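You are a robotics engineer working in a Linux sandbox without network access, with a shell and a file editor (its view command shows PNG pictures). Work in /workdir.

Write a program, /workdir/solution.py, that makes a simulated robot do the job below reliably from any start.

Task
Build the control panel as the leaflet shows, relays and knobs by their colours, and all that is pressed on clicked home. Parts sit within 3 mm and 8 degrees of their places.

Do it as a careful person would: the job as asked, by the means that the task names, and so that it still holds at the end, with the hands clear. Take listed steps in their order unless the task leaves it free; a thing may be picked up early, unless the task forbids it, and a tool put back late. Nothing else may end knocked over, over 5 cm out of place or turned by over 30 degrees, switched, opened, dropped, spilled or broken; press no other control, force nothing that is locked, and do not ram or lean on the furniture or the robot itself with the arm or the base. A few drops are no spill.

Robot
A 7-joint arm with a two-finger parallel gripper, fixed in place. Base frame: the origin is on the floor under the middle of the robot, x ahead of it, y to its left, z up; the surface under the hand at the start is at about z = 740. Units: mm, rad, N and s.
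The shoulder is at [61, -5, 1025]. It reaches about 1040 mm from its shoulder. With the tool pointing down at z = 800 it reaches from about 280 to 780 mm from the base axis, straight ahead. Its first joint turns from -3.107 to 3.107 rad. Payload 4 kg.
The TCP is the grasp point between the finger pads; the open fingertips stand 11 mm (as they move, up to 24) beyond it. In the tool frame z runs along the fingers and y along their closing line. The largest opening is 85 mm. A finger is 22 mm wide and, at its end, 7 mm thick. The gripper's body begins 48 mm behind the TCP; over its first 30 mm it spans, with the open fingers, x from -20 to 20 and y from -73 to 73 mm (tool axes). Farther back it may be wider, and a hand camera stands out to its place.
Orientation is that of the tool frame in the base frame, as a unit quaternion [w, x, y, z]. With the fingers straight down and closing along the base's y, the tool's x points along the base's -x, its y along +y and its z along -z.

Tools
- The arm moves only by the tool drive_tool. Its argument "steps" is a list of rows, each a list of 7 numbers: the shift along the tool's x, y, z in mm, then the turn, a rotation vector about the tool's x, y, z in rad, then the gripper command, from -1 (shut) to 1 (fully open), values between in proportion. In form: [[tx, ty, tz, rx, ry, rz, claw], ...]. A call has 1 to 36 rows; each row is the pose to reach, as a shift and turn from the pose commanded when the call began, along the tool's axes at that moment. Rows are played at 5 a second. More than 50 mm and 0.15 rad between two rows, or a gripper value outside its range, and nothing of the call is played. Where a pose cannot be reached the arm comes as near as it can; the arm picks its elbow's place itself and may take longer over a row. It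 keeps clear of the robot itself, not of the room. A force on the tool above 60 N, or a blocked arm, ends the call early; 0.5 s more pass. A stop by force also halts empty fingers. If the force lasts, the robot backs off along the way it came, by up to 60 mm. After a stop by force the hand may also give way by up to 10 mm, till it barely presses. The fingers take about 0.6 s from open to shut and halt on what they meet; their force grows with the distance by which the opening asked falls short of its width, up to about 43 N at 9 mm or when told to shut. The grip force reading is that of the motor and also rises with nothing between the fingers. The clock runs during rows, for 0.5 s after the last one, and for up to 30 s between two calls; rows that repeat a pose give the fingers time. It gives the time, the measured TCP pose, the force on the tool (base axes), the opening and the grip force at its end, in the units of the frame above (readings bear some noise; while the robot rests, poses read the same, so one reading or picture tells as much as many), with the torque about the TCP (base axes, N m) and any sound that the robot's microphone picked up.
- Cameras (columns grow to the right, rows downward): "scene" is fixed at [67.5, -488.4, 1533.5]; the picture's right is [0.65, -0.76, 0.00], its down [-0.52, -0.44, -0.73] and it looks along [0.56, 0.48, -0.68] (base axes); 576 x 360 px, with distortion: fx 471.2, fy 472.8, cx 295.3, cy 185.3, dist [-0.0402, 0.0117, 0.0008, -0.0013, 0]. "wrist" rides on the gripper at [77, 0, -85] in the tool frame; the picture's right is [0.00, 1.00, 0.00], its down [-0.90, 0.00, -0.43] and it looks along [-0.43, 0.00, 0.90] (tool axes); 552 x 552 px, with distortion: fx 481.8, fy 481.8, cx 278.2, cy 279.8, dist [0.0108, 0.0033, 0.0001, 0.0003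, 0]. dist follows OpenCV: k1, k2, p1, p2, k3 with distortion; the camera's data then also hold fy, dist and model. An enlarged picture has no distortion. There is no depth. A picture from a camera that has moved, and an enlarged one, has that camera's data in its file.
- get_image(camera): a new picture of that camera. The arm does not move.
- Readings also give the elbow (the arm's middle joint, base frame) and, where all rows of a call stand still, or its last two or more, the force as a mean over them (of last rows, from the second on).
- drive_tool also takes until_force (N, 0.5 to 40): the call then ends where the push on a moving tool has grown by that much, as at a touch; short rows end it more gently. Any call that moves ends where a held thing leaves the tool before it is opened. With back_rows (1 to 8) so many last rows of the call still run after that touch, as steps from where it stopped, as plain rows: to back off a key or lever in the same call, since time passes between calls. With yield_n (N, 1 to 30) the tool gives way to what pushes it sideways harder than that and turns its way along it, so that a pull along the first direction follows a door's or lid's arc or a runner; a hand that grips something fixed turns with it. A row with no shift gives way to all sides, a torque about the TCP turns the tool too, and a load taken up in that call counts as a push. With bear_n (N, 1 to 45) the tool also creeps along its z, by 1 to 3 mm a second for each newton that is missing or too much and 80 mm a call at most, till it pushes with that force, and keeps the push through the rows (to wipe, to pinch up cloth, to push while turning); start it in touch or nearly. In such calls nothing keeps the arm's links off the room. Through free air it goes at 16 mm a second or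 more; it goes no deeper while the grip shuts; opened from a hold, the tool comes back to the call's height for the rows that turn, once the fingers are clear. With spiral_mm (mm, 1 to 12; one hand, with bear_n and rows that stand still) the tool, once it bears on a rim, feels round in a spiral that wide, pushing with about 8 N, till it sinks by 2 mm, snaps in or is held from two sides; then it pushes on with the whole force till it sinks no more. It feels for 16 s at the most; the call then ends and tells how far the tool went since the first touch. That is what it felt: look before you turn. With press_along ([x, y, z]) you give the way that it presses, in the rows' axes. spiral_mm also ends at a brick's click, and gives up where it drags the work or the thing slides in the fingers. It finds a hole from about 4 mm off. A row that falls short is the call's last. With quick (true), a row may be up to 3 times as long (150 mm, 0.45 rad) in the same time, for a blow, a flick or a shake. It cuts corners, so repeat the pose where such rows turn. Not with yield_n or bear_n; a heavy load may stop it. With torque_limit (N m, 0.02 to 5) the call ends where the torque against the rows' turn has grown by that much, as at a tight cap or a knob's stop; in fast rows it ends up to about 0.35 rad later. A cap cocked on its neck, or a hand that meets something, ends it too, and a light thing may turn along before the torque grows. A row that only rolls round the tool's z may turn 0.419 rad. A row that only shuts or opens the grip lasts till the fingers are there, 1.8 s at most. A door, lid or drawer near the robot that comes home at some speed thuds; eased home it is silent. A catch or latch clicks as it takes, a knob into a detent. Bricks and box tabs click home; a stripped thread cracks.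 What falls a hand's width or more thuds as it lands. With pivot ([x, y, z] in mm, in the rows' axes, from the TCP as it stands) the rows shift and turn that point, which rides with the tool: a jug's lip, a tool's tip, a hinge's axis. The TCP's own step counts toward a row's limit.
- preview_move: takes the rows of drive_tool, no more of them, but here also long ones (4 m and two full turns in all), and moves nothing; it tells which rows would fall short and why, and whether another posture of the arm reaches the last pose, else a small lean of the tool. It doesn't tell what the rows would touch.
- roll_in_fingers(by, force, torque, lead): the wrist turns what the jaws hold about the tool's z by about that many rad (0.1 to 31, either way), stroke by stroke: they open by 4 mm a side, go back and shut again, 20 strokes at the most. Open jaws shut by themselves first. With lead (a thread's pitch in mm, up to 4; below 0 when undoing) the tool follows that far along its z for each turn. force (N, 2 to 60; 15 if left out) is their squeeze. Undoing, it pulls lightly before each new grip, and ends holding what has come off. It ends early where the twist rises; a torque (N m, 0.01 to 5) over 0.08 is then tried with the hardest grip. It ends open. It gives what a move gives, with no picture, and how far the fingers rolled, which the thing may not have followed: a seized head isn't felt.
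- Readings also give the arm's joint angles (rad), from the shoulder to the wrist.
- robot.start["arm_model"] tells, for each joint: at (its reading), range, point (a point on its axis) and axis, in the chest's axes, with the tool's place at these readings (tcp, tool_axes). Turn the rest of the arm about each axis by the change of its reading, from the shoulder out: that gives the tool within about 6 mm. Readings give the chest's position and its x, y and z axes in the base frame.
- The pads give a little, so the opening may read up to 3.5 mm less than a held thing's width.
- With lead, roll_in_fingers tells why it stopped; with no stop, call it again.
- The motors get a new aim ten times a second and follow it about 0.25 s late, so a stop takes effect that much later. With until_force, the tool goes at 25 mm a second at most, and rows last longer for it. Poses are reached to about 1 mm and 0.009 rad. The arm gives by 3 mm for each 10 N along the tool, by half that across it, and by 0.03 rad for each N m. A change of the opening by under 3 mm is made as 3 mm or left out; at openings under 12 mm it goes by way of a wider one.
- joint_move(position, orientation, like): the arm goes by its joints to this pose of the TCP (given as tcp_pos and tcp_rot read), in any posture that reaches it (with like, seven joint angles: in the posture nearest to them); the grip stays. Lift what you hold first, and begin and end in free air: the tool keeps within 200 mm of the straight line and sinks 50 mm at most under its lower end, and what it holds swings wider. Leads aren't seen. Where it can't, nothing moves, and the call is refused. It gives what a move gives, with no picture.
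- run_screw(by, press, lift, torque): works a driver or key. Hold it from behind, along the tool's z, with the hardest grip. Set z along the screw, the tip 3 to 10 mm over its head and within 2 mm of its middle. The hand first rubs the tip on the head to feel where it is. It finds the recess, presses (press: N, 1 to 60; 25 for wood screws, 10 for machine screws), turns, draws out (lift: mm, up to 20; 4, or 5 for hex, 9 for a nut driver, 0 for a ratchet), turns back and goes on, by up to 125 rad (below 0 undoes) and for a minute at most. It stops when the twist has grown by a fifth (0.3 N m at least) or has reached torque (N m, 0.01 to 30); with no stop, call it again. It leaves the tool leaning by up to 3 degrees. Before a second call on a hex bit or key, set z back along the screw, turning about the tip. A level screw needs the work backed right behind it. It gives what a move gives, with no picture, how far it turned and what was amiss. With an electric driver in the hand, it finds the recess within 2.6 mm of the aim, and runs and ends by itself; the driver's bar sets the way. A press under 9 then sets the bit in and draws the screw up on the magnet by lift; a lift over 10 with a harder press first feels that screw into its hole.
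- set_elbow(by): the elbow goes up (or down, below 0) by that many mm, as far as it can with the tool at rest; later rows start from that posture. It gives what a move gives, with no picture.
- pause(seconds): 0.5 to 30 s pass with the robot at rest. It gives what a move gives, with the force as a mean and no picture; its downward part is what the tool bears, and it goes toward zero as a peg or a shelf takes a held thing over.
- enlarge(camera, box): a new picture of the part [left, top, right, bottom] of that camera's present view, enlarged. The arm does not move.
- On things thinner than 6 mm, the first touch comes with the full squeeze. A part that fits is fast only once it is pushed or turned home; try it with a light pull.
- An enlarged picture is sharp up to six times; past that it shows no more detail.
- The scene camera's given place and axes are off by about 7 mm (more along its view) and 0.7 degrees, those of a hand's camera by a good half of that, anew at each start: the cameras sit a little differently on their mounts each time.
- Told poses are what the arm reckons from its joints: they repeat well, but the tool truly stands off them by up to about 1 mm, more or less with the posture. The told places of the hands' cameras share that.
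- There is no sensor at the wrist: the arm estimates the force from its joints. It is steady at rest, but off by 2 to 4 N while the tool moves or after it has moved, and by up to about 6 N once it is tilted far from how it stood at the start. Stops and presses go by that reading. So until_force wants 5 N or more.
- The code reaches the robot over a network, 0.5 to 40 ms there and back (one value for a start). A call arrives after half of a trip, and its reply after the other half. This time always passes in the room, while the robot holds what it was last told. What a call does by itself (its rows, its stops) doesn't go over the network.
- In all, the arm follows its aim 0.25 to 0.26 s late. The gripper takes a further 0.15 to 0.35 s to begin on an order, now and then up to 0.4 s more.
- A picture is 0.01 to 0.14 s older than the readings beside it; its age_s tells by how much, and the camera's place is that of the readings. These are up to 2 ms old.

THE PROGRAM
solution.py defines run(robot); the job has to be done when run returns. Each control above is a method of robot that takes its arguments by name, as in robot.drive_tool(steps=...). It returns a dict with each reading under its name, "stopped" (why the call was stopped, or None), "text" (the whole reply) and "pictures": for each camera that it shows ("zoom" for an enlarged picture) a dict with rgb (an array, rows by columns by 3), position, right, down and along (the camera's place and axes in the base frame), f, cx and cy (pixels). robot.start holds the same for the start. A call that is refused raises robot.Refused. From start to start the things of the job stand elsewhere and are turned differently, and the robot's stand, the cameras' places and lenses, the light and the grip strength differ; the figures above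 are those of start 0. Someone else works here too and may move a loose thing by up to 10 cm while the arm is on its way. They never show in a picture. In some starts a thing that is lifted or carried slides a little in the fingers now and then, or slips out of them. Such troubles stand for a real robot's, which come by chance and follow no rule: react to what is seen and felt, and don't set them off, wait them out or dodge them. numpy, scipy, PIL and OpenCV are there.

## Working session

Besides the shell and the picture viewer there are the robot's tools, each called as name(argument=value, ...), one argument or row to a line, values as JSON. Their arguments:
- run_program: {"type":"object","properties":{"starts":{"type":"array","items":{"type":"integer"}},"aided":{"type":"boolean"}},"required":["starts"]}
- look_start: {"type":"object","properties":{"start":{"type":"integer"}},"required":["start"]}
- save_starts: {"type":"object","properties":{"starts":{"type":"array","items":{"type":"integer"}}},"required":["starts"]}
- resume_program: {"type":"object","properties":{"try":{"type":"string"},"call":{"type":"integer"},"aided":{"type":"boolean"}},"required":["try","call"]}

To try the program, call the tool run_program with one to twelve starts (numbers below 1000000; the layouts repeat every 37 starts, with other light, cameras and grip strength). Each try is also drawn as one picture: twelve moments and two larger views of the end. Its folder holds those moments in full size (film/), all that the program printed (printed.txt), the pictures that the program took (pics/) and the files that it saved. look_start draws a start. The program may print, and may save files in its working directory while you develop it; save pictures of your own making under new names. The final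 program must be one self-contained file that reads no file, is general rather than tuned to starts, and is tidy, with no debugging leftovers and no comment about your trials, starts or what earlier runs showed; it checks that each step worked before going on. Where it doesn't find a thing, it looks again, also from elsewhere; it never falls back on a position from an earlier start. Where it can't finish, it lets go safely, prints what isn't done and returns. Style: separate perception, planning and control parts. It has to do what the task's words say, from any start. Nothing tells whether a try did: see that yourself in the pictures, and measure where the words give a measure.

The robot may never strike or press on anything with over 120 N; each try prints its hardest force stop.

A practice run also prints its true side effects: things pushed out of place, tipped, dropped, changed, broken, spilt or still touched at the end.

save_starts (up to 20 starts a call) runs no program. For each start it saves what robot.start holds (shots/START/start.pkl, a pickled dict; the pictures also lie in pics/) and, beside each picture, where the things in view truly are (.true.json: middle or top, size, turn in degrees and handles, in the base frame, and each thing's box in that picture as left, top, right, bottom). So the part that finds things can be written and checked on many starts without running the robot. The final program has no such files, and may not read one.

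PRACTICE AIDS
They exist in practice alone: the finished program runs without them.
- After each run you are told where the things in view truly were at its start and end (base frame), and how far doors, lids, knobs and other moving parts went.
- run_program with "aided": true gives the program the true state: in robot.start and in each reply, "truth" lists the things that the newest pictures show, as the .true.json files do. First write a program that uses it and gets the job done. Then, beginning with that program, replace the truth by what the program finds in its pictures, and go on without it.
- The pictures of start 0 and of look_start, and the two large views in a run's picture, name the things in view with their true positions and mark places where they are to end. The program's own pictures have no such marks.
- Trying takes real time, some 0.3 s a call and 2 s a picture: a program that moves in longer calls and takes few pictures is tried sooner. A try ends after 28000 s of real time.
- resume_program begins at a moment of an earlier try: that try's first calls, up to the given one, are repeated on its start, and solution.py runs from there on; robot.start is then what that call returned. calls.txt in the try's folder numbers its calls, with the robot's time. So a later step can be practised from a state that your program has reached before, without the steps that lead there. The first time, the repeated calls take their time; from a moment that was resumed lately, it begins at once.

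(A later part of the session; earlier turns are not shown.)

```bash
cd /workdir && cat src/t_builder.py
```

```text
# ======================================================================================
# Control: taking and fitting the parts
# ======================================================================================

SEATED = 3.0    # a part that stops within this height of its seat has gone in
EMPTY = 4.0     # shut fingers with a smaller gap hold nothing


class Builder(Scout):
    """Moves the parts."""

    origin = None  # where the held part was taken

    def take(self, move):
        """Grips a thing after a last look at it, and lifts it."""
        arm, thing = self.arm, move.thing
        arm.opening = move.opening
        self.travel(backed(thing.frame @ move.grip))
        seen = follow_up(thing, self.view(thing.at, 200 if thing.kind is FACEPLATE else 40))
        if seen.score < 0.45 or norm(seen.at - thing.at) > 2.5:
            raise Trouble(f"the {thing.kind.name} has moved")
        thing.frame = seen.frame
        tool = thing.frame @ move.grip
        arm.settle(backed(tool))
        if arm.feel_to(backed(tool, 4)) or arm.feel_to(tool, stride=2) > 2:
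            raise Trouble(f"the fingers meet something at the {thing.kind.name}")
        arm.set_opening(0)
        thing.handled += 1
        if abs(arm.gap - move.width + 0.5) > 2.5:
            raise Trouble(f"the fingers have missed the {thing.kind.name}")
        self.held, self.hold, self.origin = thing, inv(move.grip), thing.frame
        self.hold[[0, 2], 3] = (inv(arm.tool) @ thing.frame)[[0, 2], 3]
        if thing.kind is FACEPLATE and not len(self.bench.plate_rest.frames):
            self.bench.plate_rest = posts([(0, 0)], 62, 110, -11, -21).moved(thing.frame)
        self.look_in_hand(unit(np.cross(arm.tool[:3, 1], Z)), (0, -2, 2))
        arm.follow([[shifted(arm.tool, 15 * Z)]], 8)

    def look_in_hand(self, way, guesses):
        """Notes how far the held part has slid that way, and how it has turned between the pads."""
        arm, thing = self.arm, self.held
        thing.frame = arm.tool @ self.hold
        seen = in_fingers(thing, arm.tool, self.view(thing.at, 200 if thing.kind is FACEPLATE else 35), way, guesses)
        if seen.score > 0.6:
            thing.frame, self.hold = seen.frame, inv(arm.tool) @ seen.frame

    def carry(self, frame):
        """Brings the held part to a pose."""
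        self.travel(frame @ inv(self.hold))
        if self.arm.gap < EMPTY:
            raise Trouble(f"the {self.held.kind.name} has slipped out of the fingers")

    def let_go(self):
        arm = self.arm
        self.held.frame, self.held = arm.tool @ self.hold, None
        arm.set_opening(arm.gap + 8)
        arm.follow([[backed(arm.tool)]], 15)

    def set_down(self, goal):
        tool = goal @ inv(self.hold)
        self.carry(shifted(goal, 16 * Z))
        if not self.arm.feel_to(shifted(tool, 3 * Z), 6):
            self.arm.feel_to(shifted(tool, -5 * Z), 6, 1)
        self.arm.drive([shifted(self.arm.tool, 0.4 * Z)])
        self.let_go()

    def sight_seat(self, seat):
        """Where a seat is as the camera shows it from the hand's present posture."""
        plates = [thing for thing in self.bench.fitted if thing.kind is FACEPLATE]
        marks, frame = (FACEPLATE.model, plates[0].frame) if plates else (BOARD, self.bench.board)
        view = self.view()
        view.screens += self.held.body.grown(1.5)
        seen = fit(marks, frame, [view], (2, 1.5, 1, 0.7), LEVEL + np.diag([3, 3, 0, 0, 0, 1e4]))
        shift = seen[:3, 3] - frame[:3, 3]
        return shifted(seat, shift) if edge_support(marks, seen, [view]) > 0.5 and norm(shift) < 3 else seat

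    def insert(self, goal):
        """Lowers the held part into its seat."""
        arm, kind = self.arm, self.held.kind
        self.carry(shifted(goal, (kind.entry + 15) * Z))
        self.look_in_hand(-Z, (0, 2.5, 5, 7.5, 10))
        tool = self.sight_seat(goal) @ inv(self.hold)
        for offset in [np.zeros(3), *1.3 * heading(np.array([0, 2, 1, 3]) * np.pi / 2) @ tool[:3, :3].T * [1, 1, 0]]:
            above = shifted(tool, offset + (kind.entry + 4) * Z)
            arm.follow([[shifted(arm.tool, (above[2, 3] - arm.tool[2, 3]) * Z)]], 10)
            arm.settle(above)
            arm.feel_to(shifted(tool, offset - 5 * Z), 8, 2.5)
            if kind.tight:
                arm.press(21)
            if arm.tool[2, 3] - tool[2, 3] < (kind.entry - 1.5 if kind.tight else SEATED):
                return
        raise Trouble(f"the {kind.name} does not go into its seat")

    def press_with_fingertips(self, thing, clicks):
        arm = self.arm
        top = thing.at + thing.kind.half[2] * Z
        tool = backed(pose(arm.tool[:3, :3], top), finger_reach(0))
        arm.follow([[shifted(tool, 10 * Z)]], 15)
        arm.set_opening(0)
        arm.feel_to(shifted(tool, -5 * Z), 8, 2.5)
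        if arm.clicks == clicks:
            arm.press(52, till_click=True)
        arm.follow([[shifted(arm.tool, 25 * Z)]], 15)

    def fit_part(self, goal):
        arm, thing, clicks = self.arm, self.held, self.arm.clicks
        self.insert(goal)
        self.let_go()
        if thing.kind.clicks and arm.clicks == clicks:
            self.press_with_fingertips(thing, clicks)
        thing.frame = goal
        seen = follow_up(thing, self.view(thing.at, 200 if thing.kind is FACEPLATE else 40))
        if arm.clicks == clicks and (thing.kind.clicks or seen.score < 0.45 or norm(seen.at - thing.at) > 2.5):
            raise Trouble(f"the {thing.kind.name} is not home")
        self.bench.loose.remove(thing)
        self.bench.fitted.append(thing)

    def plan(self, thing, seat):
        """The next move for a thing, or else for a neighbour that is in the fingers' way."""
        move = self.planner.next_move(thing, seat)
        if move:
            return move
        others = [other for other in self.bench.loose if other is not thing and other.kind is not FACEPLATE]
        for other in sorted(others, key=lambda other: norm(other.at - thing.at))[:3]:
            if norm(other.at - thing.at) < 70:
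                if not self.inspect(other):
                    self.bench.loose.remove(other)
                    return self.plan(thing, seat)
                move = self.planner.next_move(other, None)
                if move:
                    return move
        raise Trouble(f"the {thing.kind.name} cannot be gripped")

    def recover(self):
        """After trouble: puts back what is still held, and gets the hand clear."""
        arm, thing = self.arm, self.held
        if thing:
            arm.set_opening(0)
            if arm.gap > EMPTY:
                arm.follow([[shifted(arm.tool, 15 * Z)]], 10)
                return self.set_down(self.origin)
            thing.frame, self.held = arm.tool @ self.hold, None
            thing.frame[2, 3] = self.bench.level(thing.at[None])[0] + rest_height(thing.kind, thing.frame)
        if arm.opening == 0 and arm.gap > EMPTY:
            arm.set_opening(arm.gap + 8)
        if self.shape().clearance(arm.tool[None], self.bench.obstacles()).min() < 6:
            arm.follow([[backed(arm.tool)]], 15)

    def install(self, kind, seat, wanted):
        """Brings one part of that kind into its seat, by way of the mat where it has to be turned."""
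        for _ in range(12):
            try:
                self.recover()
                move = self.plan(self.find(kind, wanted), self.bench.board @ seat)
                self.take(move)
                if move.fits:
                    return self.fit_part(move.goal)
                self.set_down(move.goal)
            except Trouble as trouble:
                print(f"{kind.name}: {trouble}; trying again")
        raise Trouble(f"the {kind.name} could not be fitted")

    def withdraw(self):
        """Ends with the hand empty and well above the work."""
        for _ in range(3):
            try:
                self.recover()
                return self.arm.follow([[shifted(self.arm.tool, max(MAT_HEIGHT + 200 - self.arm.tool[2, 3], 0) * Z)]])
            except Trouble as trouble:
                print(f"While drawing back: {trouble}.")


def run(robot):
    builder, todo = Builder(robot), steps(RELAYS, KNOBS)
    try:
        builder.find_board()
        todo = steps(*builder.read_leaflet())
        builder.survey([kind for kind, _ in todo])
        while todo:
            builder.install(*todo[0], [kind for kind, _ in todo])
            todo.pop(0)
        print("The control panel is built.")
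    except (Trouble, Missing) as trouble:
        print(f"Stopped: {trouble}. Not fitted: {', '.join(kind.name for kind, _ in todo)}.")
    builder.withdraw()
```

```bash
cd /workdir && cat src/e_parts.py src/m_kinematics.py
```

```text
# ======================================================================================
# Perception: the loose parts
# ======================================================================================

@dataclass(eq=False)
class Thing:
    kind: Kind
    frame: np.ndarray
    score: float = 1.0
    handled: int = 0

    @property
    def at(self):
        return self.frame[:3, 3]

    @property
    def body(self):
        return self.kind.body.moved(self.frame)

    def overlaps(self, other):
        return self.kind.body.clearance(self.frame[None], other.body).min() < -4


class Bench:
    """What is known of the work place."""

    def __init__(self, board):
        self.board = board
        self.loose, self.fitted = [], []
        self.leaflet = self.plate_rest = Boxes()

    def plates(self):
        return [thing for thing in self.loose + self.fitted if thing.kind is FACEPLATE]

    def floors(self):
        """The flat tops on which a part may lie."""
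        return sum((plate.body[:1] for plate in self.plates()), (NEXT_TABLE + TABLE + MAT + BOARD_SLABS).moved(self.board))

    def level(self, points):
        """The height of the floor under each point."""
        floors = self.floors()
        local = (points - floors.frames[:, None, :3, 3]) * [1, 1, 0] @ floors.frames[:, :3, :3]
        tops = floors.frames[:, 2, 3] + floors.halves[:, 2]
        return np.where((abs(local) <= floors.halves[:, None])[..., :2].all(2), tops[:, None], tops.min()).max(0)

    def ground(self, middle, half):
        """A grid of points on the floors round a place."""
        xs, ys = (np.arange(-h, h + 0.1, 3) for h in half)
        points = grid(xs, ys) @ self.board[:3, :3].T + middle
        points[:, 2] = self.level(points)
        return points.reshape(len(xs), len(ys), 3)

    def obstacles(self, but=()):
        fixed = (KEEP_OUT + NEXT_TABLE + TABLE + MAT + BOARD_SLABS + BOARD_FITTINGS).moved(self.board)
        return sum((thing.body for thing in self.loose + self.fitted if thing not in but),
                   fixed + self.leaflet + self.plate_rest)


def likeness_table(matt, glare, darkest):
    """How like a colour each cell of a 64 x 64 x 64 cube of balanced pixel values is."""
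    shades, shares = np.meshgrid(np.linspace(darkest, 1.15, 40), np.linspace(0, 1, 12))
    samples = shades.reshape(-1, 1) * (matt + shares.reshape(-1, 1) * np.subtract(glare, matt))
    cells = grid(*[(np.arange(64) + 0.5) / 32] * 3)
    distance, nearest = cKDTree(samples).query(cells, distance_upper_bound=0.5)
    spread = np.append(0.02 + 0.025 * samples.mean(1) + 0.08 * np.ptp(samples, axis=1), 1)[nearest]
    return np.exp(-0.5 * (distance / spread) ** 2).astype(np.float32)


LIKENESS = {name: likeness_table(*colour) for name, colour in COLOURS.items()}


class BenchView(View):
    """A view of the bench, balanced by the colours of the mat and the table."""

    def __init__(self, picture, mount, screens, bench, white):
        super().__init__(picture, mount, screens)
        self.open = ~self.cover(screens.grown(2) + bench.leaflet.grown(3))
        work = sum((plate.body[:1] for plate in bench.plates()), posts([(0, 0)], 63, 113, 22).moved(bench.board))
        self.plain = self.open & self.cover(TABLE.moved(bench.board)) & ~self.cover(work.grown(2))
        on_mat = self.cover(Boxes(shifted(MAT.frames[0], 5 * Z), MAT.halves - [2, 2, 4.9]).moved(bench.board))
        on_table = ~self.cover(MAT.grown(2).moved(bench.board))
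        ground = (self.smooth / np.where(on_mat[..., None], np.float32(COLOURS["mat"][0]), 1))[self.plain][::11]
        ground = ground[ground[:, 0] < 1.4 * ground[:, 1]]
        self.white = np.median(ground, 0) if len(ground) > 4000 else white
        self.cells = (self.smooth * (32 / self.white)).clip(0, 63).astype(np.int32) @ np.int32([4096, 64, 1])
        mat, table, wood = (LIKENESS[name][self.cells] for name in ("mat", "table", "wood"))
        self.foreign = self.open * (1 - np.maximum.reduce([mat * ~on_table, table * ~on_mat, wood * ~(on_mat | on_table)]))
        self.channels = {}

    def tint(self, colour):
        """For each pixel, from 0 to 1: it has that colour and not that of the ground."""
        return LIKENESS[colour][self.cells] * self.foreign

    def evidence(self, colour, near):
        if colour not in self.channels:
            self.channels = {colour: evidence(self, near, self.tint(colour), 1.3)}
        return self.channels[colour]


def sightings(colour, views, ground, everywhere):
    """The places above a grid of ground points where the views show a patch of the colour, best first."""
    points = ground + np.array([9, 18, 30])[:, None, None, None] * Z
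    total, count = np.zeros((2, *points.shape[:3]))
    for view in views:
        counted = (view.open if everywhere else view.plain).astype(np.float32)
        size = 3.5 / view.pixel_size(view.on_level(view.size / 2, ground[0, 0, 2]))
        maps = cv2.GaussianBlur(np.dstack([view.tint(colour) * counted, counted]), (0, 0), size)
        seen = view.sample(np.concatenate(points), maps).reshape(*total.shape, 2) * view.frames(points)[..., None]
        total, count = total + seen[..., 0], count + seen[..., 1]
    strength = cv2.GaussianBlur((total / count.clip(0.7)).max(0), (0, 0), 1)
    peaks = (strength > 0.2) & (strength == cv2.dilate(strength, np.ones((7, 7))))
    return ground[peaks][np.argsort(-strength[peaks])]


def stances(kind):
    """The rotations in which a part rests on a flat top."""
    if kind.round:
        return [np.eye(3), turn(np.pi * X), *turn(np.outer(angles(20), Z)) @ turn(np.pi / 2 * Y)]
    return [turn(a * Z) @ turn(np.pi / 2 * axis) for axis in (X, Y, Z) for a in angles(12, np.pi)]


def any_stances(kind):
    """Rotations in all directions, for a part that leans on something."""
    k = np.arange(130 if kind.round else 65) + 0.5
    rise = 1 - k / 65
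    axes = heading(2.39996 * k) * np.sqrt(1 - rise ** 2)[:, None] + np.outer(rise, Z)
    return [swing(Z, axis) @ turn(a * Z) for axis in axes for a in angles(1 if kind.round else 9, np.pi)]


def rest_height(kind, rotation):
    """How far the part's middle lies above its lowest point."""
    corners = kind.model.vertices if kind.round else kind.body.corners()
    return -(corners @ rotation[2, :3]).min()


def colour_share(kind, frame, views):
    """How much of a part's outline has its colour, as a share of what is enough."""
    points = apply(frame, grid(*[np.linspace(-0.7, 0.7, 4)] * 2, np.linspace(-0.9, 0.9, 5)) * kind.half)
    shares = [view.sample(points[view.shows(points)], view.tint(kind.colour)) for view in views]
    return min(1.0, sum(share.sum() for share in shares) / max(20, sum(map(len, shares))) / 0.3)


def rated(kind, frame, views):
    return Thing(kind, frame, edge_support(kind.model, frame, views) * colour_share(kind, frame, views))


def locate(kind, near, views, bench, radius, leaning=False):
    """The best fit of a kind of part near a place, or None where no view shows that place."""
    views = sorted((view for view in views if view.shows(near[None] + 10 * Z)[0]), key=lambda view: view.pixel_size(near))[:3]
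    if not views:
        return None
    evidences = [view.evidence(kind.colour, near) for view in views]
    side = np.arange(-radius, radius + 0.1, 3 if leaning else 2)
    shifts = grid(side, side, (0, 3, 6, 9) if leaning else (0,))
    floor = bench.level(near[None])[0]
    shifts[:, 2] += bench.level(near + shifts) - floor
    hits = [scan(kind.model, pose(rotation, (*near[:2], floor + rest_height(kind, rotation))), shifts, views, evidences)
            for rotation in (any_stances(kind) if leaning else stances(kind))]
    hits.sort(key=lambda hit: -hit[0])
    frames = [fit(kind.model, frame, views, (2.5, 1.5, 1, 0.7), LOOSELY if leaning else ON_FLOOR)
              for _, frame in hits[:8 if leaning else 4]]
    return max((rated(kind, frame, views) for frame in frames), key=lambda thing: thing.score)


def find_parts(kinds, views, bench, ground, everywhere=False):
    """The parts of these kinds that the views show on a grid of ground points, best first."""
    found, kept = [], []
    for colour in sorted({kind.colour for kind in kinds}):
        for place in sightings(colour, views, ground, everywhere)[:14]:
            found += [locate(kind, place, views, bench, kind.half.max() * 0.8 + 2) for kind in kinds if kind.colour == colour]
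    for thing in sorted(filter(None, found), key=lambda thing: -thing.score - 0.005 * thing.kind.half.max()):
        if thing.score > 0.5 and not any(thing.overlaps(other) for other in kept + bench.fitted):
            kept.append(thing)
    return kept


def badge_vote(kind, frame, view):
    """Above 0 where the view shows the part's badge in its place, below 0 where it shows that end to be plain."""
    end, half_x, half_y = kind.badge
    points, outward = (circle(0, 0, end * kind.half[2], half_x) if kind.round
                       else rectangle(0, 0, end * kind.half[2], half_x, half_y, corner=1, spacing=0.7))
    seen = view.shows(apply(frame, points))
    facing = end * frame[:3, 2] @ unit(view.eye - apply(frame, points.mean(0)))
    if facing < 0.15 or seen.mean() < 0.5:
        return 0.0
    inside, outside = (np.log(view.sample(apply(frame, points[seen] + k * outward[seen])) + 20) for k in (-1.3, 1.3))
    return facing * min(abs((inside - outside).mean(0)).max() / 0.04 - 1, 2)


def measure(kind, near, views, bench, radius=8.0):
    """Fits a part in close views from several sides, lying flat or leaning, and tells its ends apart."""
    best = locate(kind, near, views, bench, radius)
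    if best is None or colour_share(kind, best.frame, views) < 0.5:
        return None
    others = [rated(kind, fit(kind.model, best.frame, views, (3, 2.5, 2, 1.5, 1, 0.7)), views)]
    if max(best.score, others[0].score) < 0.8:
        others.append(locate(kind, best.at, views, bench, 6, leaning=True))
    other = max(filter(None, others), key=lambda thing: thing.score)
    best, stiffness = (other, LOOSELY) if other.score > best.score + 0.07 else (best, ON_FLOOR)
    flipped = rated(kind, fit(kind.model, best.frame @ FLIP, views, (2, 1, 0.7), stiffness), views)
    return max(best, flipped, key=lambda thing: thing.score + (
        0.15 * sum(badge_vote(kind, thing.frame, view) for view in views) if kind.badge else 0))


def find_faceplate(views, bench, ground):
    """The faceplate, where the views show it on a grid of ground points, or None."""
    points = ground * [1, 1, 0] + (bench.board[2, 3] + 10) * Z
    seen = [view.frames(points) * view.sample(points, view.open.astype(np.float32)) for view in views]
    coral = sum(share * view.sample(points, view.tint("coral")) for share, view in zip(seen, views))
    patch = points[largest_patch(coral > 0.3 * sum(seen).clip(1))]
    if len(patch) < 1000:
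        return None
    guess = oblong(patch) @ pose(at=8 * Z)
    outline = apply(guess, FACEPLATE.model.points)
    clearest = max(views, key=lambda view: view.shows(outline).mean() - 0.1 * view.pixel_size(guess[:3, 3]))
    frame, _ = find_marks(FACEPLATE.model, yawed(guess, (0, np.pi)), clearest, 14, 9)
    frame = fit(FACEPLATE.model, frame, views, (3, 2, 1, 0.7), FIRMLY)
    return Thing(FACEPLATE, frame, edge_support(FACEPLATE.model, frame, views))


def follow_up(thing, view):
    """A resting part as one more view shows it; a flat view tells nothing of its distance."""
    sight = unit(view.eye - thing.at)
    stiffness = np.vstack([LEVEL if thing.kind is FACEPLATE else ON_FLOOR, [*sight * 100 * (sight[2] < 0.6), 0, 0, 0]])
    frame = fit(thing.kind.model, thing.frame, [view], (2.5, 1.5, 1, 0.7), stiffness)
    return Thing(thing.kind, frame, edge_support(thing.kind.model, frame, [view]))


def in_fingers(thing, tool, view, way, guesses):
    """A held part as the view shows it, where it can only have slid that way and turned between the pads."""
    stiffness = np.zeros((6, 6))
    stiffness[:3, :3] = 30 * np.eye(3) - 29.5 * np.outer(way, way)
    stiffness[3:, 3:] = 5000 * np.eye(3) - 4950 * np.outer(tool[:3, 1], tool[:3, 1])
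    frames = [fit(thing.kind.model, shifted(thing.frame, by * way), [view], (2, 1.5, 1, 0.7), stiffness) for by in guesses]
    return max((Thing(thing.kind, frame, edge_support(thing.kind.model, frame, [view])) for frame in frames),
               key=lambda seen: seen.score - 0.02 * norm(seen.at - thing.at))

# ======================================================================================
# Planning: the arm and the hand
# ======================================================================================

CAMERA = pose(np.array([[0, 1, 0], [-0.9026, 0, -0.4305], [-0.4305, 0, 0.9026]]).T, (77.3, -0.3, -85.7))
DOWN = np.diag([1.0, -1.0, -1.0])  # fingers down, with the camera on the far side
SIGHT = 0.33  # the camera's clearest line of sight leans this far from the fingers' direction
WIDEST = 85.2


def finger_reach(gap):
    """How far the fingertips stand beyond the TCP."""
    return np.sqrt(55 ** 2 - ((gap - 14) / 2) ** 2) - 31


def hand(gap, closing_to=None):
    """The hand in the tool frame, as it sweeps from one opening to a smaller one. The pads come first."""
    out, tip = gap / 2, finger_reach(gap)
    inner, far = (out, tip) if closing_to is None else (closing_to / 2, max(tip, finger_reach(closing_to)))
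    finger = [(11, inner, out + 7.5, tip - 38, far), (8, out + 7, out + 13, tip - 40, tip - 6),
              (20, inner, out + 31, tip - 55, tip - 38), (20, 0, min(out + 50, 73), -90, tip - 55)]
    return Boxes.spanning(*[(-x, x, side * y0, side * y1, z0, z1) for x, y0, y1, z0, z1 in finger for side in (1, -1)],
                          (-42, 42, -45, 45, -350, -85), (-60, -41, -19, 19, -120, -84),
                          (42, 99, -12, 12, -120, -86), (40, 85, -46, 46, -170, -140))


class Kinematics:
    """The arm as a shoulder, an elbow that points up, and a wrist."""

    LOW = np.array([-2.6, -0.4, -1.0, 0.2, -2.0, 0.3, -2.85])
    HIGH = np.array([2.6, 1.75, 1.0, 2.43, 2.0, 1.97, 2.85])

    def __init__(self, start):
        model, chest = start["arm_model"], pose(np.array(start["chest axes"]).T, start["chest position"])
        self.readings = np.array(model["at"])
        self.points, self.axes = apply(chest, model["point"]), unit(np.array(model["axis"]) @ chest[:3, :3].T)
        self.tool = chest @ pose(np.array(model["tool_axes"]).T, model["tcp"])
        links = [link[0] for link in self.links(np.zeros((1, 7)))]
        joints = [apply(link, point) for link, point in zip(links, self.points)]
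        self.shoulder, self.offset = np.array([*joints[0][:2], joints[1][2]]), joints[5][1] - joints[0][1]
        self.lengths = np.diff([joints[1][2], joints[3][2], joints[5][2], (links[-1] @ self.tool)[2, 3]])

    def links(self, joints):
        turns = [turn(np.outer(change, axis)) for change, axis in zip((joints - self.readings).T, self.axes)]
        return list(itertools.accumulate((pose(r, point - r @ point) for r, point in zip(turns, self.points)), np.matmul))

    def forward(self, joints):
        return self.links(joints)[-1] @ self.tool

    def inverse(self, tools):
        """The joint angles for tool poses, and their margin to the working range (below 0: out of reach)."""
        upper, fore, last = self.lengths
        x, y, z = (tools[:, :3, 3] - last * tools[:, :3, 2] - self.shoulder).T
        out = np.sqrt((x * x + y * y - self.offset ** 2).clip(1))
        bend = ((out ** 2 + z * z - upper ** 2 - fore ** 2) / (2 * upper * fore)).clip(-1, 1)
        q1, q4 = np.arctan2(y, x) - np.arctan2(self.offset, out), np.arccos(bend)
        q2 = np.arctan2(out, z) - np.arctan2(fore * np.sin(q4), upper + fore * bend)
        wrist = turn(np.outer(-q2 - q4, Y)) @ turn(np.outer(-q1, Z)) @ tools[:, :3, :3]
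        joints = np.stack([q1, q2, 0 * q1, q4, -np.arctan2(wrist[:, 1, 2], wrist[:, 0, 2]),
                           np.arccos(wrist[:, 2, 2].clip(-1, 1)), np.arctan2(wrist[:, 2, 1], wrist[:, 2, 0])], 1)
        return joints, np.minimum(joints - self.LOW, self.HIGH - joints).min(1)

    def within_reach(self, tools):
        """The poses, shifted level so that the wrist is neither too near the shoulder nor too far from it."""
        upper, fore, last = self.lengths
        wrists = tools[:, :3, 3] - last * tools[:, :3, 2] - self.shoulder
        limits = [np.sqrt((upper ** 2 + fore ** 2 + 2 * upper * fore * np.cos(bend) - wrists[:, 2] ** 2).clip(0))
                  for bend in (self.HIGH[3], self.LOW[3])]
        out = norm(wrists[:, :2], axis=1)
        return shifted(tools, wrists * [1, 1, 0] * (out.clip(*limits) / out - 1)[:, None])
```

```bash
cd /workdir && cat src/c_vision.py src/d_scene.py; cat dev/debug.py dev/lib.py dev/lg.py dev/mv.sh dev/st.py
```

```text
# ======================================================================================
# Perception: pictures and model fitting
# ======================================================================================

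class View:
    """An undistorted picture and the pose of its camera."""

    def __init__(self, picture, mount=np.eye(4), screens=Boxes()):
        self.focal = picture["f"]
        self.matrix = np.array([[self.focal, 0, picture["cx"]], [0, picture.get("fy", self.focal), picture["cy"]], Z])
        self.rgb = picture["rgb"]
        self.size = np.array(self.rgb.shape[1::-1])
        if picture.get("dist") is not None:
            maps = cv2.initUndistortRectifyMap(
                self.matrix, np.array(picture["dist"]), None, self.matrix, self.rgb.shape[1::-1], cv2.CV_32FC1)
            self.rgb = cv2.remap(self.rgb, *maps, cv2.INTER_CUBIC, borderMode=cv2.BORDER_REPLICATE)
        self.smooth = cv2.GaussianBlur(self.rgb.astype(np.float32), (0, 0), 0.8)
        axes = np.array([picture["right"], picture["down"], picture["along"]]).T
        self.told = pose(turn(turn_of(axes)), picture["position"])
        self.frame = self.told @ mount
        self.screens = screens

    @property
    def eye(self):
        return self.frame[:3, 3]

    def project(self, points):
        local = (points - self.eye) @ self.frame[:3, :3] @ self.matrix.T
        return local[..., :2] / local[..., 2:].clip(1e-3)

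    def rays(self, pixels):
        return unit(np.insert(np.asarray(pixels, float), 2, 1, -1) @ (self.frame[:3, :3] @ inv(self.matrix)).T)

    def on_level(self, pixels, height):
        rays = self.rays(pixels)
        return self.eye + rays * (height - self.eye[2]) / rays[..., 2:].clip(None, -1e-3)

    def pixel_size(self, point):
        return abs((point - self.eye) @ self.frame[:3, 2]) / self.focal

    def frames(self, points, border=3):
        pixels = self.project(points)
        return ((pixels >= border) & (pixels < self.size - border - 1)).all(-1)

    def shows(self, points):
        return self.frames(points) & ~self.screens.hide(points, self.eye)

    def sample(self, points, image=None):
        """The picture's values where the points appear."""
        image = self.smooth if image is None else image
        pixels = self.project(points).astype(np.float32)
        if not pixels.size:
            return np.zeros(points.shape[:-1] + image.shape[2:], np.float32)
        values = cv2.remap(image, pixels.reshape(len(pixels), -1, 2), None, cv2.INTER_LINEAR,
                           borderMode=cv2.BORDER_REPLICATE)
        return values.reshape(points.shape[:-1] + image.shape[2:])

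    def cover(self, boxes):
        """The mask of the pixels that the boxes cover."""
        columns, rows = (np.arange(1.5, size, 4) for size in self.size)
        mask = boxes.hide(self.eye + 3000 * self.rays(grid(columns, rows)[:, :2]), self.eye)
        return cv2.resize(mask.reshape(len(columns), -1).T.astype(np.float32), tuple(self.size)) > 0.5

    def edges_of(self, model, frame):
        """The model's edge points in view, their outward normals across the sight line, and which are outline."""
        points, tangents, outward, outline = model.edges(apply(inv(frame), self.eye))
        points = apply(frame, points)
        across = unit(np.cross(tangents @ frame[:3, :3].T, self.eye - points))
        across *= np.where((across * (outward @ frame[:3, :3].T)).sum(1) < 0, -1, 1)[:, None]
        seen = self.shows(points)
        return points[seen], across[seen], outline[seen]

    def find_edges(self, points, across, reach, mix=None):
        """Looks for an edge within reach of each point; gives its distance and its strength."""
        pixel = self.pixel_size(points.mean(0))
        step = max(pixel / 2, reach / 20)
        offsets = np.arange(-int(reach / step) - 3, int(reach / step) + 4) * step
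        along = unit(np.cross(across, self.eye - points)) * max(pixel, 0.5)
        lines = points[:, None] + offsets[:, None] * across[:, None]
        left, middle, right = (self.sample(lines + k * along[:, None]) for k in (-1, 0, 1))
        profiles = (left + middle + right) / 3
        slopes, askew = (norm(change, axis=2) / np.sqrt(3) if mix is None else change @ mix for change in (
            (profiles[:, :-2] - profiles[:, 2:]) * pixel / (2 * step), (left - right)[:, 2:-2] * pixel / max(2 * pixel, 1)))
        before, here, after = slopes[:, :-2], slopes[:, 1:-1], slopes[:, 2:]
        offsets = offsets[2:-2]
        peaks = np.where((here >= before) & (here >= after), here - 1.5 * abs(askew), 0)
        best = np.arange(len(points)), (np.sqrt(peaks.clip(0)) / (1 + (offsets / reach) ** 2)).argmax(1)
        bend = np.minimum(before[best] - 2 * here[best] + after[best], -1e-6)
        return offsets[best[1]] + step * (0.5 * (before[best] - after[best]) / bend).clip(-1, 1), peaks[best].clip(0)


FAINT_EDGE = 1.2  # grey levels per pixel
LOOSELY = np.diag([0.1, 0.1, 0.1, 2.0, 2.0, 2.0])


def fit(model, frame, views, reaches, stiffness=LOOSELY):
    """Draws a model onto the edges in the views; `stiffness` ties its shift and turn to the first guess."""
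    total = np.zeros(6)
    for reach in reaches:
        slopes, offsets, weights = [], [], []
        for view in views:
            points, across, outline = view.edges_of(model, frame)
            if len(points):
                pixel = view.pixel_size(frame[:3, 3])
                offset, strength = view.find_edges(points, across, max(reach, 1.5 * pixel), model.mix)
                slopes.append(np.hstack([across, np.cross(points - frame[:3, 3], across)]))
                offsets.append(offset)
                weights.append((strength / FAINT_EDGE - 0.5).clip(0, 2) * np.where(outline, 1, 0.3) / (0.2 + pixel))
        if not slopes:
            break
        slopes, offsets, weights = np.vstack(slopes), np.concatenate(offsets), np.concatenate(weights)
        change, tie = np.zeros(6), stiffness.T @ stiffness
        spin = np.append(np.zeros(3), 1e4 * model.symmetric * frame[:3, 2])
        for scale in (1.0, 0.5, 0.3, 0.25):
            weighted = slopes.T * weights / (1 + ((offsets - slopes @ change) / (scale * reach)) ** 2)
            change = np.linalg.solve(weighted @ slopes + tie + np.outer(spin, spin), weighted @ offsets - tie @ total)
        total += change
        frame = pose(turn(change[3:]) @ frame[:3, :3], frame[:3, 3] + change[:3])
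    return frame


def edge_support(model, frame, views):
    """The share of the model's edges that the views confirm, allowing for a slight shift of each view."""
    confirmed = count = 0.0
    for view in views:
        points, across, outline = view.edges_of(model, frame)
        if len(points):
            tolerance = 0.25 + 0.6 * view.pixel_size(frame[:3, 3])
            offset, strength = view.find_edges(points, across, 3 * tolerance, model.mix)
            weight = np.where(outline, 1, 0.3)
            pull = across.T * outline * (strength > FAINT_EDGE) * (abs(offset) < 2.5 * tolerance)
            offset = offset - across @ np.linalg.solve(pull @ across + 3 * np.eye(3), pull @ offset).clip(-0.6, 0.6)
            close = np.exp(-0.5 * (offset / np.where(outline, tolerance, 1.6 * tolerance)) ** 4)
            confirmed += (weight * close * (strength / FAINT_EDGE - 0.3).clip(0, 1)).sum()
            count += weight.sum()
    return confirmed / max(count, 10)


def gradients(image, blur):
    image = cv2.GaussianBlur(image, (0, 0), max(blur, 0.5))
    return cv2.Sobel(image, cv2.CV_32F, 1, 0, scale=1 / 8), cv2.Sobel(image, cv2.CV_32F, 0, 1, scale=1 / 8)


def evidence(view, near, region, spread):
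    """Four channels for `scan`: the lie of the picture's edges, and the way out of a region (0 to 1)."""
    pixel = view.pixel_size(near)
    gx, gy = gradients(view.smooth, 0.25 / pixel)
    lie = np.dstack([(gx * gx - gy * gy).mean(2), 2 * (gx * gy).mean(2)])
    lie /= norm(lie, axis=2, keepdims=True) + (1.5 * FAINT_EDGE) ** 2
    lie = cv2.GaussianBlur(lie, (0, 0), 0.7 * spread / pixel)
    out = np.dstack(gradients(region.astype(np.float32), spread / pixel)) * np.float32(-2.5 * spread / pixel)
    return np.dstack([lie, out / (norm(out, axis=2, keepdims=True) + 0.5)])


def scan(model, frame, shifts, views, evidences):
    """Tries the model at all shifts from a pose; gives the best score and its pose."""
    scores, count = np.zeros(len(shifts)), 0.0
    for view, channels in zip(views, evidences):
        points, across, outline = view.edges_of(model, frame)
        if len(points):
            c, s = unit(view.project(points + 0.1 * across) - view.project(points)).T
            weight = np.where(outline, 1, 0.3)
            wanted = np.stack([(c * c - s * s) * weight, 2 * c * s * weight, c * outline, s * outline], -1)
            scores += np.einsum("psc,pc->s", view.sample(points[:, None] + shifts, channels), wanted)
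            count += weight.sum()
    return scores.max() / max(count, 10), shifted(frame, shifts[scores.argmax()])



# ======================================================================================
# Perception: the board, the hand camera's mount and the leaflet
# ======================================================================================

FIRMLY = np.diag([0.1, 0.1, 0.1, 20.0, 20.0, 20.0])
ON_FLOOR = np.diag([0.1, 0.1, 100.0, 2000.0, 2000.0, 2.0])
LEVEL = np.diag([0.1, 0.1, 1e3, 1e5, 1e5, 20.0])


def largest_patch(mask):
    """The pixels of a mask's largest connected patch, as a mask."""
    closed = cv2.morphologyEx(mask.astype(np.uint8), cv2.MORPH_CLOSE, np.ones((7, 7)))
    count, labels, stats, _ = cv2.connectedComponentsWithStats(closed)
    return labels == (1 + stats[1:, cv2.CC_STAT_AREA].argmax() if count > 1 else 1)


def oblong(points):
    """The pose of the level rectangle round the points, with y along its length and x away from the robot."""
    corners = cv2.boxPoints(cv2.minAreaRect(points[:, :2].astype(np.float32)))
    short = min(np.diff(corners, axis=0), key=norm)
    return pose(turn(np.arctan(short[1] / (short[0] + 1e-9)) * Z), (*corners.mean(0), points[0, 2]))


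def green_oblong(view, height):
    """The board's rough pose from its green, or None."""
    red, green, blue = view.smooth.transpose(2, 0, 1)
    pixels = np.argwhere(largest_patch((green > 1.3 * red) & (green > 1.25 * blue)))[:, ::-1]
    return oblong(view.on_level(pixels, height)) @ pose(at=-18 * Z) if len(pixels) > 300 else None


def yawed(frame, by):
    return [pose(turn(angle * Z) @ frame[:3, :3], frame[:3, 3]) for angle in by]


def find_marks(marks, guesses, view, radius, depth):
    """Finds a flat thing near one of the guessed poses; gives its pose and its edge support."""
    region = view.smooth @ marks.mix / 100
    middle = guesses[0][:3, 3]
    ways = np.array([X, Y, unit(view.eye - middle)])
    for step, count in ((2.5 + radius / 60, 4), (1.0, 3)):
        side, deep = np.arange(-radius, radius + 0.1, step), np.arange(-depth, depth + 0.1, 3 * step)
        channels = [evidence(view, middle, region, 0.8 * step)]
        found = [scan(marks, guess, grid(side, side, [d]) @ ways, [view], channels) for guess in guesses for d in deep]
        guesses = [frame for _, frame in sorted(found, key=lambda hit: -hit[0])[:count]]
        radius, depth = 3, 3
    fitted = [fit(marks, guess, [view], (4, 3, 2, 1.5, 1, 0.7, 0.7), FIRMLY) for guess in guesses]
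    support = [edge_support(marks, frame, [view]) for frame in fitted]
    return fitted[int(np.argmax(support))], max(support)


def solve_mount(views, boards):
    """From the board's pose as each view shows it: the camera's offset on its mount, the board's pose, the misfit."""
    rims = pose(at=25 * Z)
    seen = [inv(view.frame) @ board @ rims for view, board in zip(views, boards)]

    def board_at(x):
        return pose(turn(x[9] * Z), x[6:9])

    def misfit(x):
        errors = [inv(board_at(x) @ rims) @ view.told @ twist(x[:6]) @ s for view, s in zip(views, seen)]
        return np.concatenate([[*e[:3, 3] / 0.3, *turn_of(e) / 0.0015] for e in errors] + [x[:3] / 10])

    found = least_squares(misfit, [*np.zeros(6), *boards[0][:3, 3], turn_of(boards[0])[2]], loss="soft_l1", x_scale="jac")
    return twist(found.x[:6]), board_at(found.x), found.fun.std()


def read_colours(view, points, kinds):
    """The kinds in the order in which their colours are drawn at the points, or None if that is not clear."""
    drawn = np.median(view.sample(points), 1) / np.percentile(view.smooth, 85, axis=(0, 1))
    known = np.array([np.average(COLOURS[kind.colour][:2], axis=0, weights=(3, 1)) for kind in kinds])
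    unlike = norm(unit(drawn)[:, None] - unit(known), axis=2)
    orders = sorted((unlike[range(len(kinds)), order].sum(), order) for order in itertools.permutations(range(len(kinds))))
    (best, order), (second, _) = orders[:2]
    return [kinds[k] for k in order] if best < 0.2 * len(kinds) and second - best > 0.1 else None



# ---------------- development layer ----------------
import pickle, copy, time, traceback, functools
np.set_printoptions(precision=1, suppress=True, linewidth=200)
_LOG = open('log.txt', 'w', buffering=1); _S = dict(n=0, clock=0, k=0, truth=None); _DUMP = open('dump.pkl', 'wb')
def _log(*a): print(f"[{_S['n']} {_S['clock']:.0f}s]", *a, file=_LOG)
def _fmt(x):
    if isinstance(x, Thing): return f"<{x.kind.name} {x.at} z{np.array2string(x.frame[:3,2],precision=2)} {x.score:.2f}>"
    if isinstance(x, Kind): return x.name
    if isinstance(x, Move):
        ln = lambda T: np.degrees(np.arccos(-T[2, 2].clip(-1, 1)))
        return f"<move {ln(x.thing.frame@x.grip):.0f}/{ln(x.goal@x.grip):.0f} w{x.width:.0f}+{x.opening-x.width:.0f} c{x.cost:.1f} hold{inv(x.grip)[:3,3]} to{x.goal[:3,3]} up{x.goal[2,2]:.0f} fits={x.fits}>"
    if isinstance(x, np.ndarray): return f"{x[:3,3]}r{turn_of(x)*57.3}" if x.shape == (4, 4) else str(x) if x.size < 8 else 'arr'
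    if isinstance(x, (list, tuple)): return '(' + ' '.join(_fmt(y) for y in x) + ')'
    if isinstance(x, (float, np.floating)): return f"{x:.2f}"
    return str(x) if x is None or isinstance(x, (int, str, bool)) else '.'
class _Pk(pickle.Pickler):
    def persistent_id(s, o):
        if isinstance(o, Kind): return ('kind', o.name)
        if isinstance(o, (Marks, Solid)): return ('model', 'BOARD' if o is BOARD else 'SHEET' if o is SHEET else [k.name for k in SMALL_KINDS + [FACEPLATE] if k.model is o][0])
        if isinstance(o, View): return ('view', type(o).__name__, o._args, o.screens)
        if isinstance(o, (Thing, Bench, Boxes, Move, Planner, Kinematics)): return ('obj', type(o).__name__, id(o), o.__dict__)
def _keep_args(cls):
    init = cls.__init__
    def f(s, pic, *a, **k):
        init(s, pic, *a, **k)
        a = list(a)
        if cls is BenchView:
            b = a[2] = copy.copy(a[2]); b.loose = [copy.copy(t) for t in b.loose]; b.fitted = [copy.copy(t) for t in b.fitted]
        s._args = ({q: v for q, v in pic.items() if q != 'rgb'}, a, k)
    cls.__init__ = f
_keep_args(View); _keep_args(BenchView)
def _trace(owner, name, dump=False, show=None):
    fn = globals()[name] if owner is None else getattr(owner, name)
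    def f(*a, **k):
        tag = ''
        if dump: _S['k'] += 1; tag = f"#{_S['k']}"; import io; bio = io.BytesIO(); _Pk(bio).dump((a, k)); pickle.dump((_S['k'], name, bio.getvalue()), _DUMP); _DUMP.flush()
        pre = _fmt([a[i] for i in show or () if i < len(a)]); t = time.process_time()
        try: r = fn(*a, **k)
        except Exception as e: _log(name + tag, pre, 'RAISES', repr(e)); raise
        _log(name + tag, pre, '->', _fmt(r), f"{time.process_time()-t:.1f}s"); return r
    if owner is None: globals()[name] = f
    else: setattr(owner, name, f)
for _n in ('find_marks', 'solve_mount', 'read_colours', 'find_parts', 'find_faceplate'): _trace(None, _n, True)
_trace(None, 'measure', True, (0, 1)); _trace(None, 'follow_up', True, (0,)); _trace(None, 'in_fingers', True, (0,))
_trace(Planner, 'next_move', True); _trace(Scout, 'inspect', False, (1,))
for _n, _sh in (('sight_seat', (1,)), ('insert', ()), ('set_down', ()), ('take', ()), ('fit_part', ()), ('install', (1,))): _trace(Builder, _n, False, _sh)
_route = Planner.route
def _r(*a, **k):
    try: return _route(*a, **k)
    except Trouble:
        import io; _S['k'] += 1; bio = io.BytesIO(); _Pk(bio).dump((a, k)); pickle.dump((_S['k'], 'route', bio.getvalue()), _DUMP); _DUMP.flush(); _log(f"route#{_S['k']} FAILS"); raise
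Planner.route = _r
class _Robot:
    def __init__(s, r):
        s.r, s.start, s.Refused = r, r.start, r.Refused; s.calls = open('moves.txt', 'w', buffering=1)
        for c, p in r.start['pictures'].items(): p['file'] = f'000_{c}'
    def __getattr__(s, name):
        def f(**k):
            _S['n'] += 1; r = getattr(s.r, name)(**k); _S['clock'] = r.get('clock', _S['clock'])
            for c, p in (r.get('pictures') or {}).items(): p['file'] = f"{_S['n']:03d}_{c}"
            if 'tcp_pos' in r:
                extra = ' | '.join(l for l in r['text'].split('\n') if not l.startswith(('stops so', 'chest', 'elbow', 'joint', 'tcp_', 'clock', 'contact_f', 'mean f', 'torque', 'finger_g', 'grip_f')))
                print(_S['n'], f"{r['clock']:.0f}s", name[:5], len(k.get('steps', ())), {q: v for q, v in k.items() if q not in ('steps', 'press_along')} or '', r['tcp_pos'], 'F', r['contact_force'], 'gap', r['finger_gap'], 'q', np.array2string(np.array(r['joint angles']), precision=2), extra[:230], file=s.calls)
            if r.get('truth'): pickle.dump((_S['n'], 'truth', r['truth']), _DUMP)
            return r
        return f
_run = run
def run(robot):
    t = time.process_time()
    try: _run(_Robot(robot))
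    except Exception: print(traceback.format_exc()[-700:])
    print('cpu', round(time.process_time() - t)); _DUMP.close()
import glob,pickle,sys,time
exec(compile(''.join(open(f).read() for f in sorted(glob.glob('/workdir/src/[a-y]_*.py'))),'src','exec'))
from mont import mont
from PIL import Image
np.set_printoptions(precision=2,suppress=True,linewidth=190)
def L(f): return pickle.load(open(f,'rb'))
def draw(view,model,frame,half=None,size=300,im=None):
    c=view.project(frame[:3,3]); h=(half or 30)/view.pixel_size(frame[:3,3]); k=size/(2*h)
    M=np.array([[k,0,size/2-k*c[0]],[0,k,size/2-k*c[1]]]); im=cv2.warpAffine(view.rgb if im is None else im,M,(size,size),flags=cv2.INTER_CUBIC)
    P,_,o=view.edges_of(model,frame)
    for p,oo in zip(view.project(P)@M[:,:2].T+M[:,2],o): cv2.circle(im,tuple(int(round(x*16)) for x in p),10,(0,255,0) if oo else (255,0,255),-1,cv2.LINE_AA,4)
    return im
def cases(pat='runs/00[89]_start*'):
    for d in sorted(glob.glob(pat)):
        M=twist(np.load(d+'/cal.npy')[:6])
        for i in range(22):
            fs=sorted(glob.glob(f'{d}/part{i}_*.pkl'))
            if fs: yield d[5:],L(fs[0])['thing'],(lambda fs=fs,M=M:[View(L(f),M) for f in fs])
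def tcp(p): return pose(Rotation.from_quat(np.roll(p['tcp_rot'],-1)).as_matrix(),p['tcp_pos'])
KINDS={k.name:k for k in SMALL_KINDS}; KINDS['lamp']=KINDS['pilot lamp lens']=LAMP
def bcases(pat='runs/00[89]_start*'):
    for d in sorted(glob.glob(pat)):
        c=np.load(d+'/cal.npy'); M=twist(c[:6]); B=twist(c[6:12]*[1,1,1,0,0,1]); s=d.split('start')[1]
        b=Bench(B); b.leaflet=SHEET_BODY.moved(B@shifted(SHEET_STANCE,(242-12*(s=='5'),-20*(s=='5'),0))); b.loose=[Thing(FACEPLATE,B@pose(at=(60,272,21)))]
        for i in range(22):
            P=[L(f) for f in sorted(glob.glob(f'{d}/part{i}_*.pkl'))]
            if P and P[0]['thing']['name'] in KINDS: yield s,P[0]['thing'],b,(lambda P=P,M=M,b=b:[BenchView(p,M,hand(p['gap'])[:8].moved(tcp(p)),b,np.full(3,130.)) for p in P])
import io
KINDS['faceplate']=FACEPLATE
def dumps(run):
    f=open(f'/workdir/runs/{run}/dump.pkl','rb')
    while True:
        try: yield pickle.load(f)
        except EOFError: return
def undump(run,b):
    memo={}
    class U(pickle.Unpickler):
        def persistent_load(s,p):
            if p[0]=='kind': return KINDS[p[1]]
            if p[0]=='model': return globals()[p[1]] if p[1].isupper() else KINDS[p[1]].model
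            if p[0]=='view':
                pic,a,k=p[2]; v=globals()[p[1]](dict(pic,rgb=np.array(Image.open(picfile(run,pic['file'])).convert('RGB'))),*a,**k); v.screens=p[3]; v.file=pic['file']; return v
            if p[2] not in memo: o=memo[p[2]]=object.__new__(globals()[p[1]]); o.__dict__.update(p[3])
            return memo[p[2]]
    return U(io.BytesIO(b)).load()
def case(run,k):
    for n,name,b in dumps(run):
        if n==k and name!='truth': return undump(run,b)
def fmt(x): return x and f"<{x.kind.name} {x.at.round(1)} z{x.frame[:3,2]} {x.score:.2f}>"

def picfile(run,name):
    n=int(str(name).split('_')[0]); d=f'/workdir/runs/{run}'
    if n==0: return f'{d}/pics/{name}.png'
    calls=[int(l.split()[0]) for l in open(d+'/calls.txt') if 'enlarge' in l or 'get_image' in l]
    fs=sorted((f for f in glob.glob(d+'/pics/*.png') if '/000_' not in f),key=lambda f:int(f.split('/')[-1].split('_')[0]))
    return fs[calls.index(n)]
"""lg.py run [from [to]] : compact log"""
import sys,re
run=sys.argv[1]; a=int(sys.argv[2]) if len(sys.argv)>2 else 0; b=int(sys.argv[3]) if len(sys.argv)>3 else 10**9
pat=sys.argv[4] if len(sys.argv)>4 else ''
for l in open(f'/workdir/runs/{run}/log.txt'):
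    m=re.match(r'\[(\d+) (\d+)s\] (.*)',l)
    if not m or not a<=int(m[1])<=b: continue
    t=m[3]
    if not re.search(pat,t): continue
    if re.match(r'(take|set_down|insert|fit_part) \(\) -> None',t) or re.match(r'inspect.*True',t): continue
    t=re.sub(r' [\d.]+s$','',t); t=re.sub(r'\s+',' ',t).replace('[ ','[').replace(' ]',']').replace('-0. ','0 ').replace('0. ','0 ').replace('. ',' ').replace('.]',']').replace(' () ->',':').replace(' z[0 0 1]','')
    t=re.sub(r'(retaining |spacer | carrier| module| lens)','',t)
    if re.match('follow_up|in_fingers',t): t=re.sub(r'-> <[a-z ]+','-> <',t)
    if t.startswith('measure'): t=re.sub(r' \(.*?\) ->',':',t)
    print(m[1],t[:400])
#!/bin/sh
# mv.sh run from to
awk -v a=$2 -v b=$3 '$1>=a && $1<=b' /workdir/runs/$1/moves.txt | sed 's/ q \[[^]]*\]//; s/: the force on the tool changed by as much as was asked.*as far along as the tool//; s/ drive / /; s/until_force/uf/' | cut -c1-${4:-170}
"""st.py runs... : in-hand changes and seat sightings"""
import sys,re,numpy as np
np.set_printoptions(precision=2,suppress=True)
def vec(s): return np.array(s.split(),float)
for run in sys.argv[1:]:
    out=[];seats=[]
    for l in open(f'/workdir/runs/{run}/log.txt'):
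        m=re.match(r'\[(\d+) .*in_fingers#(\d+) \(<(.*?) \[(.*?)\] z\[(.*?)\].*-> <.*? \[(.*?)\] z\[(.*?)\] (.*?)>',l)
        if m:
            d=vec(m[6])-vec(m[4]); a=np.linalg.norm(vec(m[7])-vec(m[5]))
            if np.linalg.norm(d)>0.9 or a>0.035 or float(m[8])<0.72: out.append(f"{m[1]}#{m[2]} {m[3]} {d} a{a:.2f} s{m[8]}")
        m=re.match(r'.*sight_seat.*? \(\[(.*?)\].*-> \[(.*?)\]',l)
        if m: d=vec(m[2])-vec(m[1]); seats.append(f"{d[0]:.1f},{d[1]:.1f}")
    print(run,'\n ','\n  '.join(out)); print(' seats',' '.join(seats))
```

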